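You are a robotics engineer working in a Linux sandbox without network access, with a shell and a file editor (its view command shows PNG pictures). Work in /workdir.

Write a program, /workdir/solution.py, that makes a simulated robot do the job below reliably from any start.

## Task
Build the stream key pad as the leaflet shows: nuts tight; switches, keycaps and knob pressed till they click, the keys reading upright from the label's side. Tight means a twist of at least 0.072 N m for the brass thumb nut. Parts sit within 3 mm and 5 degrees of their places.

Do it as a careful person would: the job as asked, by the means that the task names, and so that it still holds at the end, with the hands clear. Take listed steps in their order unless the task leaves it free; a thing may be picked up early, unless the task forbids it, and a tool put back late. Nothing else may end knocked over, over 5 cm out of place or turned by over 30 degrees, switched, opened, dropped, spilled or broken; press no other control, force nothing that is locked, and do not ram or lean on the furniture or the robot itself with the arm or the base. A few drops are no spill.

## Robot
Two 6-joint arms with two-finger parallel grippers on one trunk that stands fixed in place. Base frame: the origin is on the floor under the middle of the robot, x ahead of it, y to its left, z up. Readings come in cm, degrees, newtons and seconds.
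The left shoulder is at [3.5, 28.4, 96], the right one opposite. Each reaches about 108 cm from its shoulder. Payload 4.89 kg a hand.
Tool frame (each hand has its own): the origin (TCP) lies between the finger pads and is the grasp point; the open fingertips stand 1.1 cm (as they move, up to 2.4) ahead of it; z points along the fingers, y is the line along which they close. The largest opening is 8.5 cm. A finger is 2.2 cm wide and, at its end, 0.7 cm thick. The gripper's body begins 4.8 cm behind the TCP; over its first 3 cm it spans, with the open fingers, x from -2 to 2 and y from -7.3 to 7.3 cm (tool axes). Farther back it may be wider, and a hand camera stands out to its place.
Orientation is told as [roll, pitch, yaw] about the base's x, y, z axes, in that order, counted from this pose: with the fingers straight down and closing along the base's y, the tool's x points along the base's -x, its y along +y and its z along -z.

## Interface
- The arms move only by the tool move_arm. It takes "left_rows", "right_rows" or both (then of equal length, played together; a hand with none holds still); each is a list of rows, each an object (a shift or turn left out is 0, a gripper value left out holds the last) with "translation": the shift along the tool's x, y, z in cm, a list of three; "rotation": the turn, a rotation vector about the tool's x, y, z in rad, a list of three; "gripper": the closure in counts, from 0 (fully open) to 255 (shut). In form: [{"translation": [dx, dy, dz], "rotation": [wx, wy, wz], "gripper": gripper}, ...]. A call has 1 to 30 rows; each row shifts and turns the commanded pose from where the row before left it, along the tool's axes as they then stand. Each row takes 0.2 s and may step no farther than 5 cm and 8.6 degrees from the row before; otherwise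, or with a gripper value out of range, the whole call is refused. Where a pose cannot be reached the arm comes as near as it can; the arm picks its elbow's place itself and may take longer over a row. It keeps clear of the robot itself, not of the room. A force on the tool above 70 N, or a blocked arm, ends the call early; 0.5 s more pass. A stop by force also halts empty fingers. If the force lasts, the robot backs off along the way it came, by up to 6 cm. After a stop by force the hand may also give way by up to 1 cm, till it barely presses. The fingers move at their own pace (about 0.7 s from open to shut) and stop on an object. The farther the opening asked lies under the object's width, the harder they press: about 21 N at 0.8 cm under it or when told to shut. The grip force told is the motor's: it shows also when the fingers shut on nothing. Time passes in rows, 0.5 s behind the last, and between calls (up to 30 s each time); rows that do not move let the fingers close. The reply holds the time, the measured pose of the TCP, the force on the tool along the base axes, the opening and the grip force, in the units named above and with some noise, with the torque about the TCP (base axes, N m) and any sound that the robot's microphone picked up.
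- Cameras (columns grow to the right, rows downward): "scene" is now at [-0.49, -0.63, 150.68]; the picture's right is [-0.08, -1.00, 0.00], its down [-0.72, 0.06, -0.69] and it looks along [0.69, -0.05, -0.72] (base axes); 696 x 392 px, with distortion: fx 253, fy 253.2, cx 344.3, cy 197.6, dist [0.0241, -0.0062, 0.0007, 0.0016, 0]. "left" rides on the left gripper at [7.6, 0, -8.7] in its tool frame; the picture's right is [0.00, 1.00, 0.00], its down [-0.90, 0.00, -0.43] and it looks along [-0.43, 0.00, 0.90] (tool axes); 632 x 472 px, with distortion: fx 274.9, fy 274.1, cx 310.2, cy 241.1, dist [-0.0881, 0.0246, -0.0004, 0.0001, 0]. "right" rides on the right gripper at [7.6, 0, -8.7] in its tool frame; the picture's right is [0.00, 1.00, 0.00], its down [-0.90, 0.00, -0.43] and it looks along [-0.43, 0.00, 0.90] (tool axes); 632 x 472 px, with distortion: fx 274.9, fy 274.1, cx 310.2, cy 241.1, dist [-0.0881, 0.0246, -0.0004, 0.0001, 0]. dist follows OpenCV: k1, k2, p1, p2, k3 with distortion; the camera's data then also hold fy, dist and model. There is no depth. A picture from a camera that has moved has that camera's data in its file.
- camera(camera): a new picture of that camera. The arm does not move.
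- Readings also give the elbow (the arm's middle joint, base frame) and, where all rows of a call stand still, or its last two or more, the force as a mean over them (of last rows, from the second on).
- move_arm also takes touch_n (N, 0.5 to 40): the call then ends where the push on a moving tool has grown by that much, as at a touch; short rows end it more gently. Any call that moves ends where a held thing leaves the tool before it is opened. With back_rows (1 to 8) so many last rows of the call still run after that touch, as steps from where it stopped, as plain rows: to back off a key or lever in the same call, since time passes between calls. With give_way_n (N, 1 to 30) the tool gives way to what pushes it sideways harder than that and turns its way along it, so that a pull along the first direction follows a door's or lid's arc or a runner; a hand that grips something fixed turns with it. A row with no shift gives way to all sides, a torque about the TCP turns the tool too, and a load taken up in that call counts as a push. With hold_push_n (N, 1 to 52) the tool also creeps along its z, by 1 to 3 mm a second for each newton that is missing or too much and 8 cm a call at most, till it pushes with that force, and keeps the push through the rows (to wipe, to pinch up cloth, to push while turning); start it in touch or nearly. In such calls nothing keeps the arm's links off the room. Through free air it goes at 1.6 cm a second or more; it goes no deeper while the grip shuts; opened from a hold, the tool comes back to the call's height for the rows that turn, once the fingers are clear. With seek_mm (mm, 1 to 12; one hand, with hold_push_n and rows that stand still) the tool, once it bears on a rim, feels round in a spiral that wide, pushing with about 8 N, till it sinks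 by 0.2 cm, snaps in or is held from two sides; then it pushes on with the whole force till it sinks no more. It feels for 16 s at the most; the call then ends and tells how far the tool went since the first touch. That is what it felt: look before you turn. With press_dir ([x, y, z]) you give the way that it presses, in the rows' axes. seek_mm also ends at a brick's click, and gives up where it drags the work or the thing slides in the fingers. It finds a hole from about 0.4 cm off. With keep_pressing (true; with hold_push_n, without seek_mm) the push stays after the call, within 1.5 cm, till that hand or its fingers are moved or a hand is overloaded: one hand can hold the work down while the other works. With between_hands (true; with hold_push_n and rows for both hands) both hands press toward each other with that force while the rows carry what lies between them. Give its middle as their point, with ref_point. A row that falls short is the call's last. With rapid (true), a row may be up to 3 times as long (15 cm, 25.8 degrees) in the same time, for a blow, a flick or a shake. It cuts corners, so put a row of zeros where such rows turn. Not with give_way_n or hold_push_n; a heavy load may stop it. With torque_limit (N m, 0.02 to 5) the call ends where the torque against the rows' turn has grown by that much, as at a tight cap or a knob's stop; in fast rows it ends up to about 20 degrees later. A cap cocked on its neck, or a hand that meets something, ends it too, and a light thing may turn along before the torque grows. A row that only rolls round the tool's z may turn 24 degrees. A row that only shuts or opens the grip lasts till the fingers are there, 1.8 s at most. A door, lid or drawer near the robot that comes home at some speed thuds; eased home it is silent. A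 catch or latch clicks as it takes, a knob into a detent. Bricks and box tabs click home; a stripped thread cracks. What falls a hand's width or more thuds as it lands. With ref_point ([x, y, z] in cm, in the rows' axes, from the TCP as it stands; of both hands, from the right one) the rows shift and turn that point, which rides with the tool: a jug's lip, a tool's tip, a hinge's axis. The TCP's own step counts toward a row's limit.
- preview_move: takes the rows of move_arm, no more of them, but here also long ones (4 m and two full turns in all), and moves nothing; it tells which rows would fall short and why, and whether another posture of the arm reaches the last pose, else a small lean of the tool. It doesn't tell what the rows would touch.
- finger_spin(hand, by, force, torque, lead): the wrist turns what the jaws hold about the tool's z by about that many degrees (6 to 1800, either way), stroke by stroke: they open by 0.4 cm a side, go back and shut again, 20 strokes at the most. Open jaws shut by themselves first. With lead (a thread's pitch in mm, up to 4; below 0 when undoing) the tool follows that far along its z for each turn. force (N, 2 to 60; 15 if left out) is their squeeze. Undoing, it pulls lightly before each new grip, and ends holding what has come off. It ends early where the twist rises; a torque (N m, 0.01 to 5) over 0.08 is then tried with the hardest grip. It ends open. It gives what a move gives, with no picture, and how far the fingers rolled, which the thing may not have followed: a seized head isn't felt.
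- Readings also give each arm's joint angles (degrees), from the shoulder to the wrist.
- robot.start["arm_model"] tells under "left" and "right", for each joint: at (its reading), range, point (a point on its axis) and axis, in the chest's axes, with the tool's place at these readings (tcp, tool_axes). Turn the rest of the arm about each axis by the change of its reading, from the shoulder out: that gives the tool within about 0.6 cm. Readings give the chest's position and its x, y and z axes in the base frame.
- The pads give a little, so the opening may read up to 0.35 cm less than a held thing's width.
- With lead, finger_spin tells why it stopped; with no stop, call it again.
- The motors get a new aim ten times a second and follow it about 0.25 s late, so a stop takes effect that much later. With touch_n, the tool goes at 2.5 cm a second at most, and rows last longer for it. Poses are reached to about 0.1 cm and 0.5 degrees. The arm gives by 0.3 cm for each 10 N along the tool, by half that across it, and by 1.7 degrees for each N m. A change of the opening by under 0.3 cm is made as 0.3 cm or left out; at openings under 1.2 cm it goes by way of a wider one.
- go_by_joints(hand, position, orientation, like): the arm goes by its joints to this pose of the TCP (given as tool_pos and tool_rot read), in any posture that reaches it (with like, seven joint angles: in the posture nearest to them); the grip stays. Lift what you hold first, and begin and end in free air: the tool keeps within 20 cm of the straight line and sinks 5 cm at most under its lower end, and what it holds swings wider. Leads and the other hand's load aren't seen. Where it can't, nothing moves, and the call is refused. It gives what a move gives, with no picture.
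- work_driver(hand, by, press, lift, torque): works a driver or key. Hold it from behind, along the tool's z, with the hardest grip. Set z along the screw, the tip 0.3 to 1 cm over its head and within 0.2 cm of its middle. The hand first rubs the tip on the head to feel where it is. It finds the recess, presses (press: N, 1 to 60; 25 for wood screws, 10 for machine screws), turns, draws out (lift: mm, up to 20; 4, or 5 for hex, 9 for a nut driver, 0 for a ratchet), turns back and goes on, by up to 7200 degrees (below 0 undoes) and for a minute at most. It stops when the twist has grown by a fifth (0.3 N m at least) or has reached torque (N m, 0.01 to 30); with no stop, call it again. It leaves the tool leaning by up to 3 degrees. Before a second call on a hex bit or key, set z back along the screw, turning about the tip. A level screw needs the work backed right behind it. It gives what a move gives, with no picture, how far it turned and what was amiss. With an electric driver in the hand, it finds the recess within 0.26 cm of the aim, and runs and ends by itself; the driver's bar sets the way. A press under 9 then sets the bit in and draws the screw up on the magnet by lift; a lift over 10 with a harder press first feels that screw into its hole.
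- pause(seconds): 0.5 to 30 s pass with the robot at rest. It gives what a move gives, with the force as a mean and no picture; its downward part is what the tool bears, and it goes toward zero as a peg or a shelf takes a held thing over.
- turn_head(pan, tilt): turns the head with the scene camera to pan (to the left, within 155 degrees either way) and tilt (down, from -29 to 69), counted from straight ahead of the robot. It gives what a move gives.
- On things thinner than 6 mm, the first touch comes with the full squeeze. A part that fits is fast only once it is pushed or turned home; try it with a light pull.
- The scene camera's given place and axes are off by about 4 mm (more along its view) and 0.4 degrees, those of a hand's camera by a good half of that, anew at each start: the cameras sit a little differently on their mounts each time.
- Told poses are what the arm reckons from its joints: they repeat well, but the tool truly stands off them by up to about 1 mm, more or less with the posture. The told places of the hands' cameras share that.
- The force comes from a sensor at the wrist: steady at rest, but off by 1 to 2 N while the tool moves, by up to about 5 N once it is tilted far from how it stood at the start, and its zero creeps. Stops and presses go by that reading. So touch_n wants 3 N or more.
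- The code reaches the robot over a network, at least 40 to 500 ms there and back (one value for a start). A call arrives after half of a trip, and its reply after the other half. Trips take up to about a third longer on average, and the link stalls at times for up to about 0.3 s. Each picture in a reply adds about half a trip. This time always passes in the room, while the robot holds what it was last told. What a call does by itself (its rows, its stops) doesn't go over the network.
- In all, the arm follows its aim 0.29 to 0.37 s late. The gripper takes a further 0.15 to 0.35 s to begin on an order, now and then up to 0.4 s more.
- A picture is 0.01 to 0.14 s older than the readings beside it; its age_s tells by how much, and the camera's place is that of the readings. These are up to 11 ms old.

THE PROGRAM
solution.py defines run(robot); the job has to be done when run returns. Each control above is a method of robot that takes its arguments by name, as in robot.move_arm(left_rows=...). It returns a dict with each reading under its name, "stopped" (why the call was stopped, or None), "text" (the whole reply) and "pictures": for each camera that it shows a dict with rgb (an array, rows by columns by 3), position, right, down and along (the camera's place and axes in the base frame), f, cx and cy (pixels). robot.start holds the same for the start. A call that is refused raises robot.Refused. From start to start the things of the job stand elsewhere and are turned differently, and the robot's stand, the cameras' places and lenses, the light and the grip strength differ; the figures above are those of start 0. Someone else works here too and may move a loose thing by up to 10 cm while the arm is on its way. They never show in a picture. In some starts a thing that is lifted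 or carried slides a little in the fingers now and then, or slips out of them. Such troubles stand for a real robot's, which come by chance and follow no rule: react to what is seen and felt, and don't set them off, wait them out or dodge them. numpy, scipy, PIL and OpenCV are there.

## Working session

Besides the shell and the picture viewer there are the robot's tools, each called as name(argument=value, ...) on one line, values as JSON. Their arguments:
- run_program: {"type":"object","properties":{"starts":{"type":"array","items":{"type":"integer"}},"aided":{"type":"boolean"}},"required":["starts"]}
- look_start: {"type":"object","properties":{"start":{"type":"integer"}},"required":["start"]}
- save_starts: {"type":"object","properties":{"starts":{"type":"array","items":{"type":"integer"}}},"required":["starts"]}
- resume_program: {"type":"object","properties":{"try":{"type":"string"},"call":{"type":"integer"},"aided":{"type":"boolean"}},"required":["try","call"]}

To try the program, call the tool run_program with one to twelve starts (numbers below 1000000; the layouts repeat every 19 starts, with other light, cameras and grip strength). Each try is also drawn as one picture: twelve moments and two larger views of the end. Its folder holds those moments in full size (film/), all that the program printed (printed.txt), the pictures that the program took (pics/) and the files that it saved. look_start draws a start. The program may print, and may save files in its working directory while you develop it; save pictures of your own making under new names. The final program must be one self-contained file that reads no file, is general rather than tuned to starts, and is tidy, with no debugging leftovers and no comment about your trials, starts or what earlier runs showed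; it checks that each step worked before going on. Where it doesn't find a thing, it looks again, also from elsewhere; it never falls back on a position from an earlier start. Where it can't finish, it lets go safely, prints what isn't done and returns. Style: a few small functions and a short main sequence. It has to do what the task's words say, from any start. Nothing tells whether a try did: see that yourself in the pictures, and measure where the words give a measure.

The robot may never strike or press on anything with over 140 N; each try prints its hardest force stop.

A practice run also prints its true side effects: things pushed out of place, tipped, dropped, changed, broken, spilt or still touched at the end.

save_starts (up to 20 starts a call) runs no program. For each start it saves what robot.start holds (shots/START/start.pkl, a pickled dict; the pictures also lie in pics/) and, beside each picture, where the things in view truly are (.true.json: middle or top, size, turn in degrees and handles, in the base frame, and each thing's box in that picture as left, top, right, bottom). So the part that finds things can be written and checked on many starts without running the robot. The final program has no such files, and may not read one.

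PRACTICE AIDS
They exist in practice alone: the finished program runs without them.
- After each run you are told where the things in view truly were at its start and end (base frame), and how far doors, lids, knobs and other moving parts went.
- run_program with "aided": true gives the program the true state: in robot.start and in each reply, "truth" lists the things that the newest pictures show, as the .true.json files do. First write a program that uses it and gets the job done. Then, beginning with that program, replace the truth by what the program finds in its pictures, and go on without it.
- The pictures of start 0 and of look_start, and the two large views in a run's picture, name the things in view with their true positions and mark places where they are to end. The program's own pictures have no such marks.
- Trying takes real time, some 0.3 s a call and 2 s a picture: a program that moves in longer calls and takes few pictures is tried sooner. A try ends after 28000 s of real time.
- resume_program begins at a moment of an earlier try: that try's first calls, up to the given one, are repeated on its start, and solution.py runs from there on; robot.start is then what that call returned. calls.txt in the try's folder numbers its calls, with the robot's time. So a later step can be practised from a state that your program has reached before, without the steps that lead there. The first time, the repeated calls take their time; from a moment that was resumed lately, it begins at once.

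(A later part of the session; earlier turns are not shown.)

View /workdir/scratch/a.png

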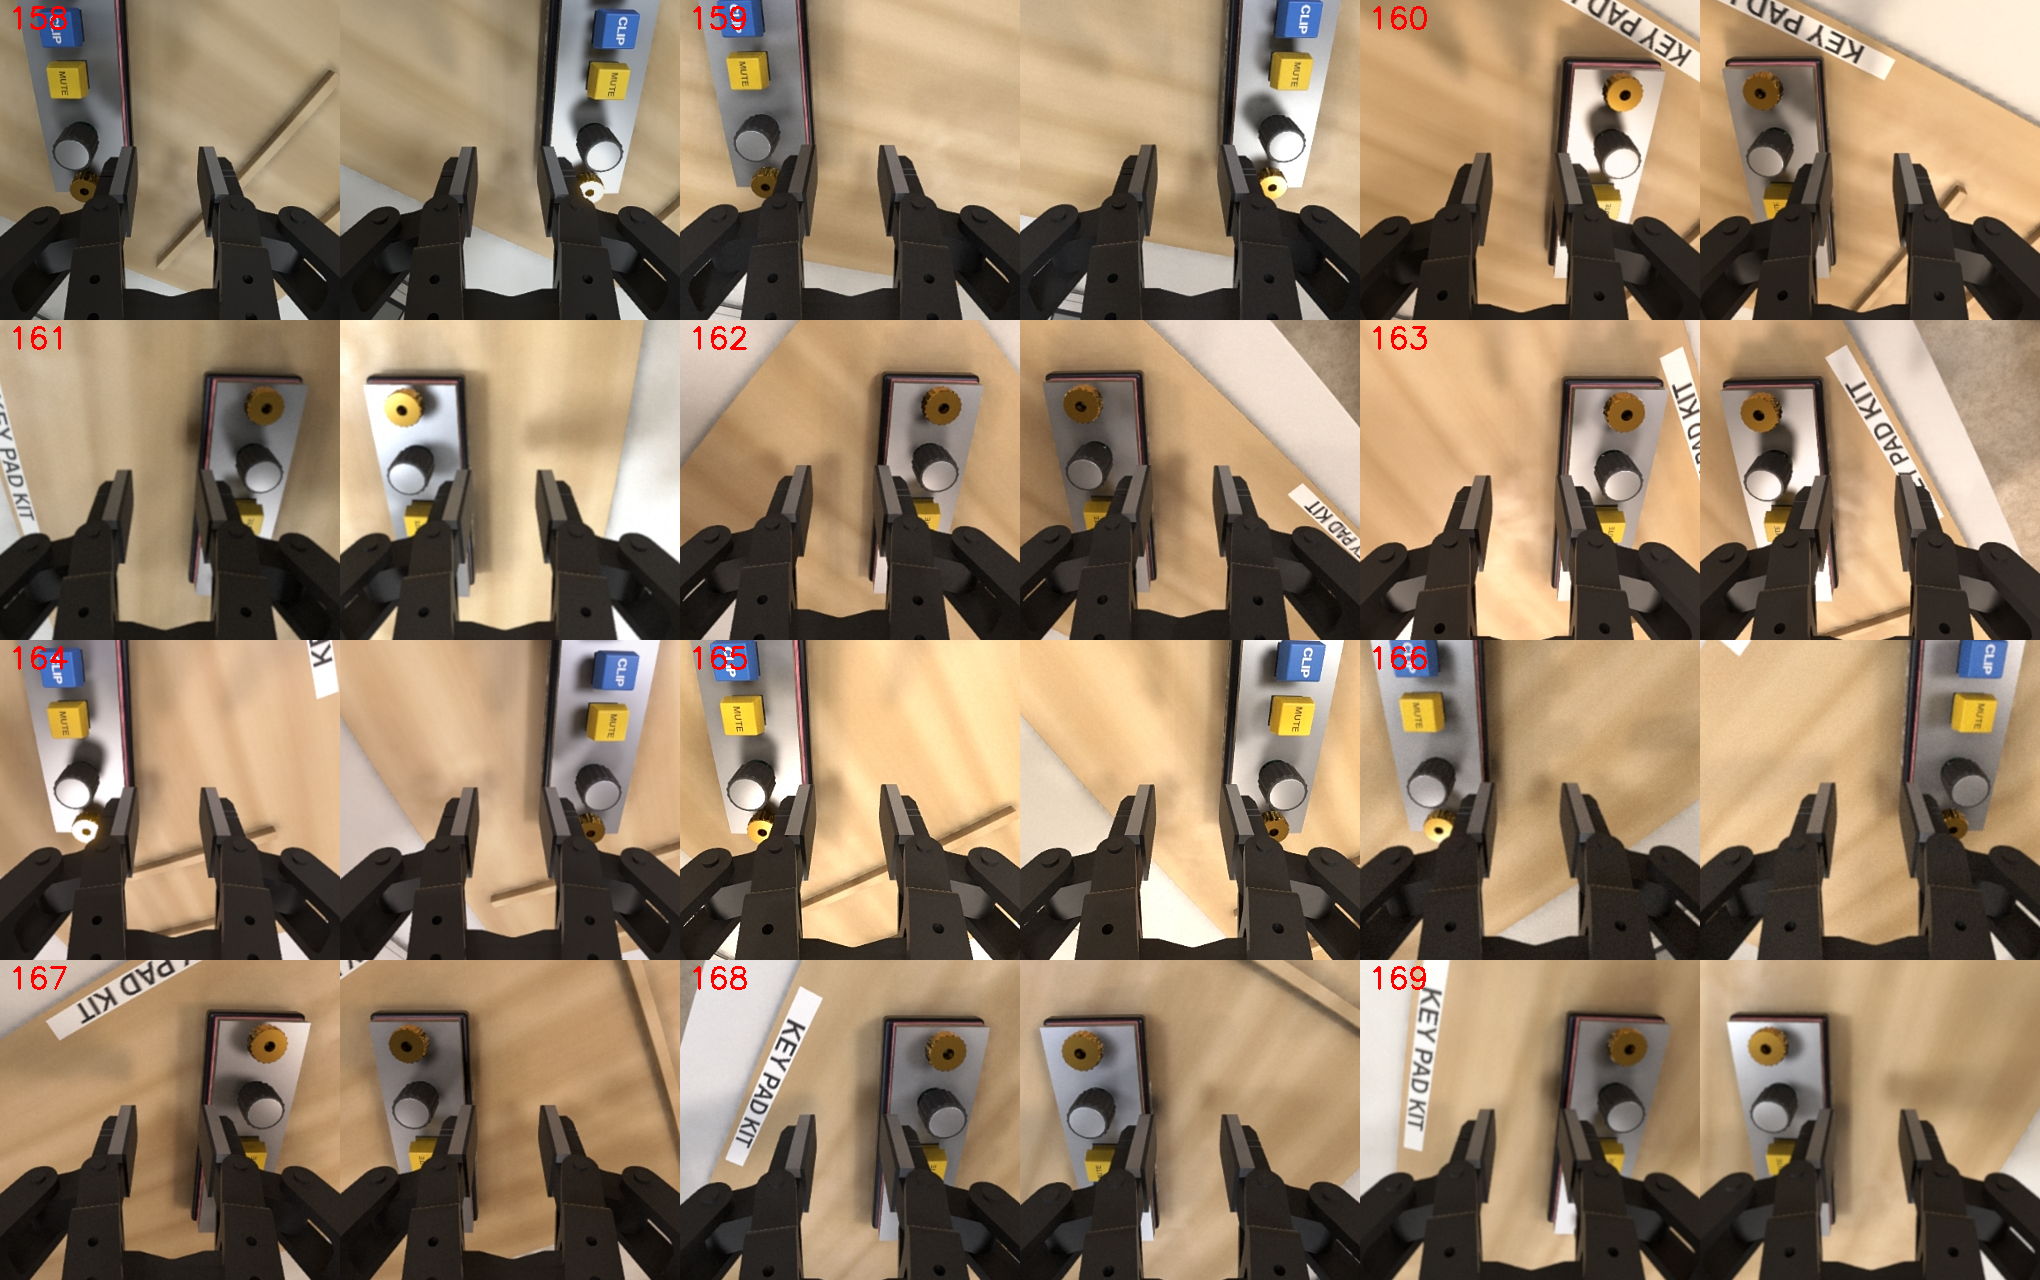

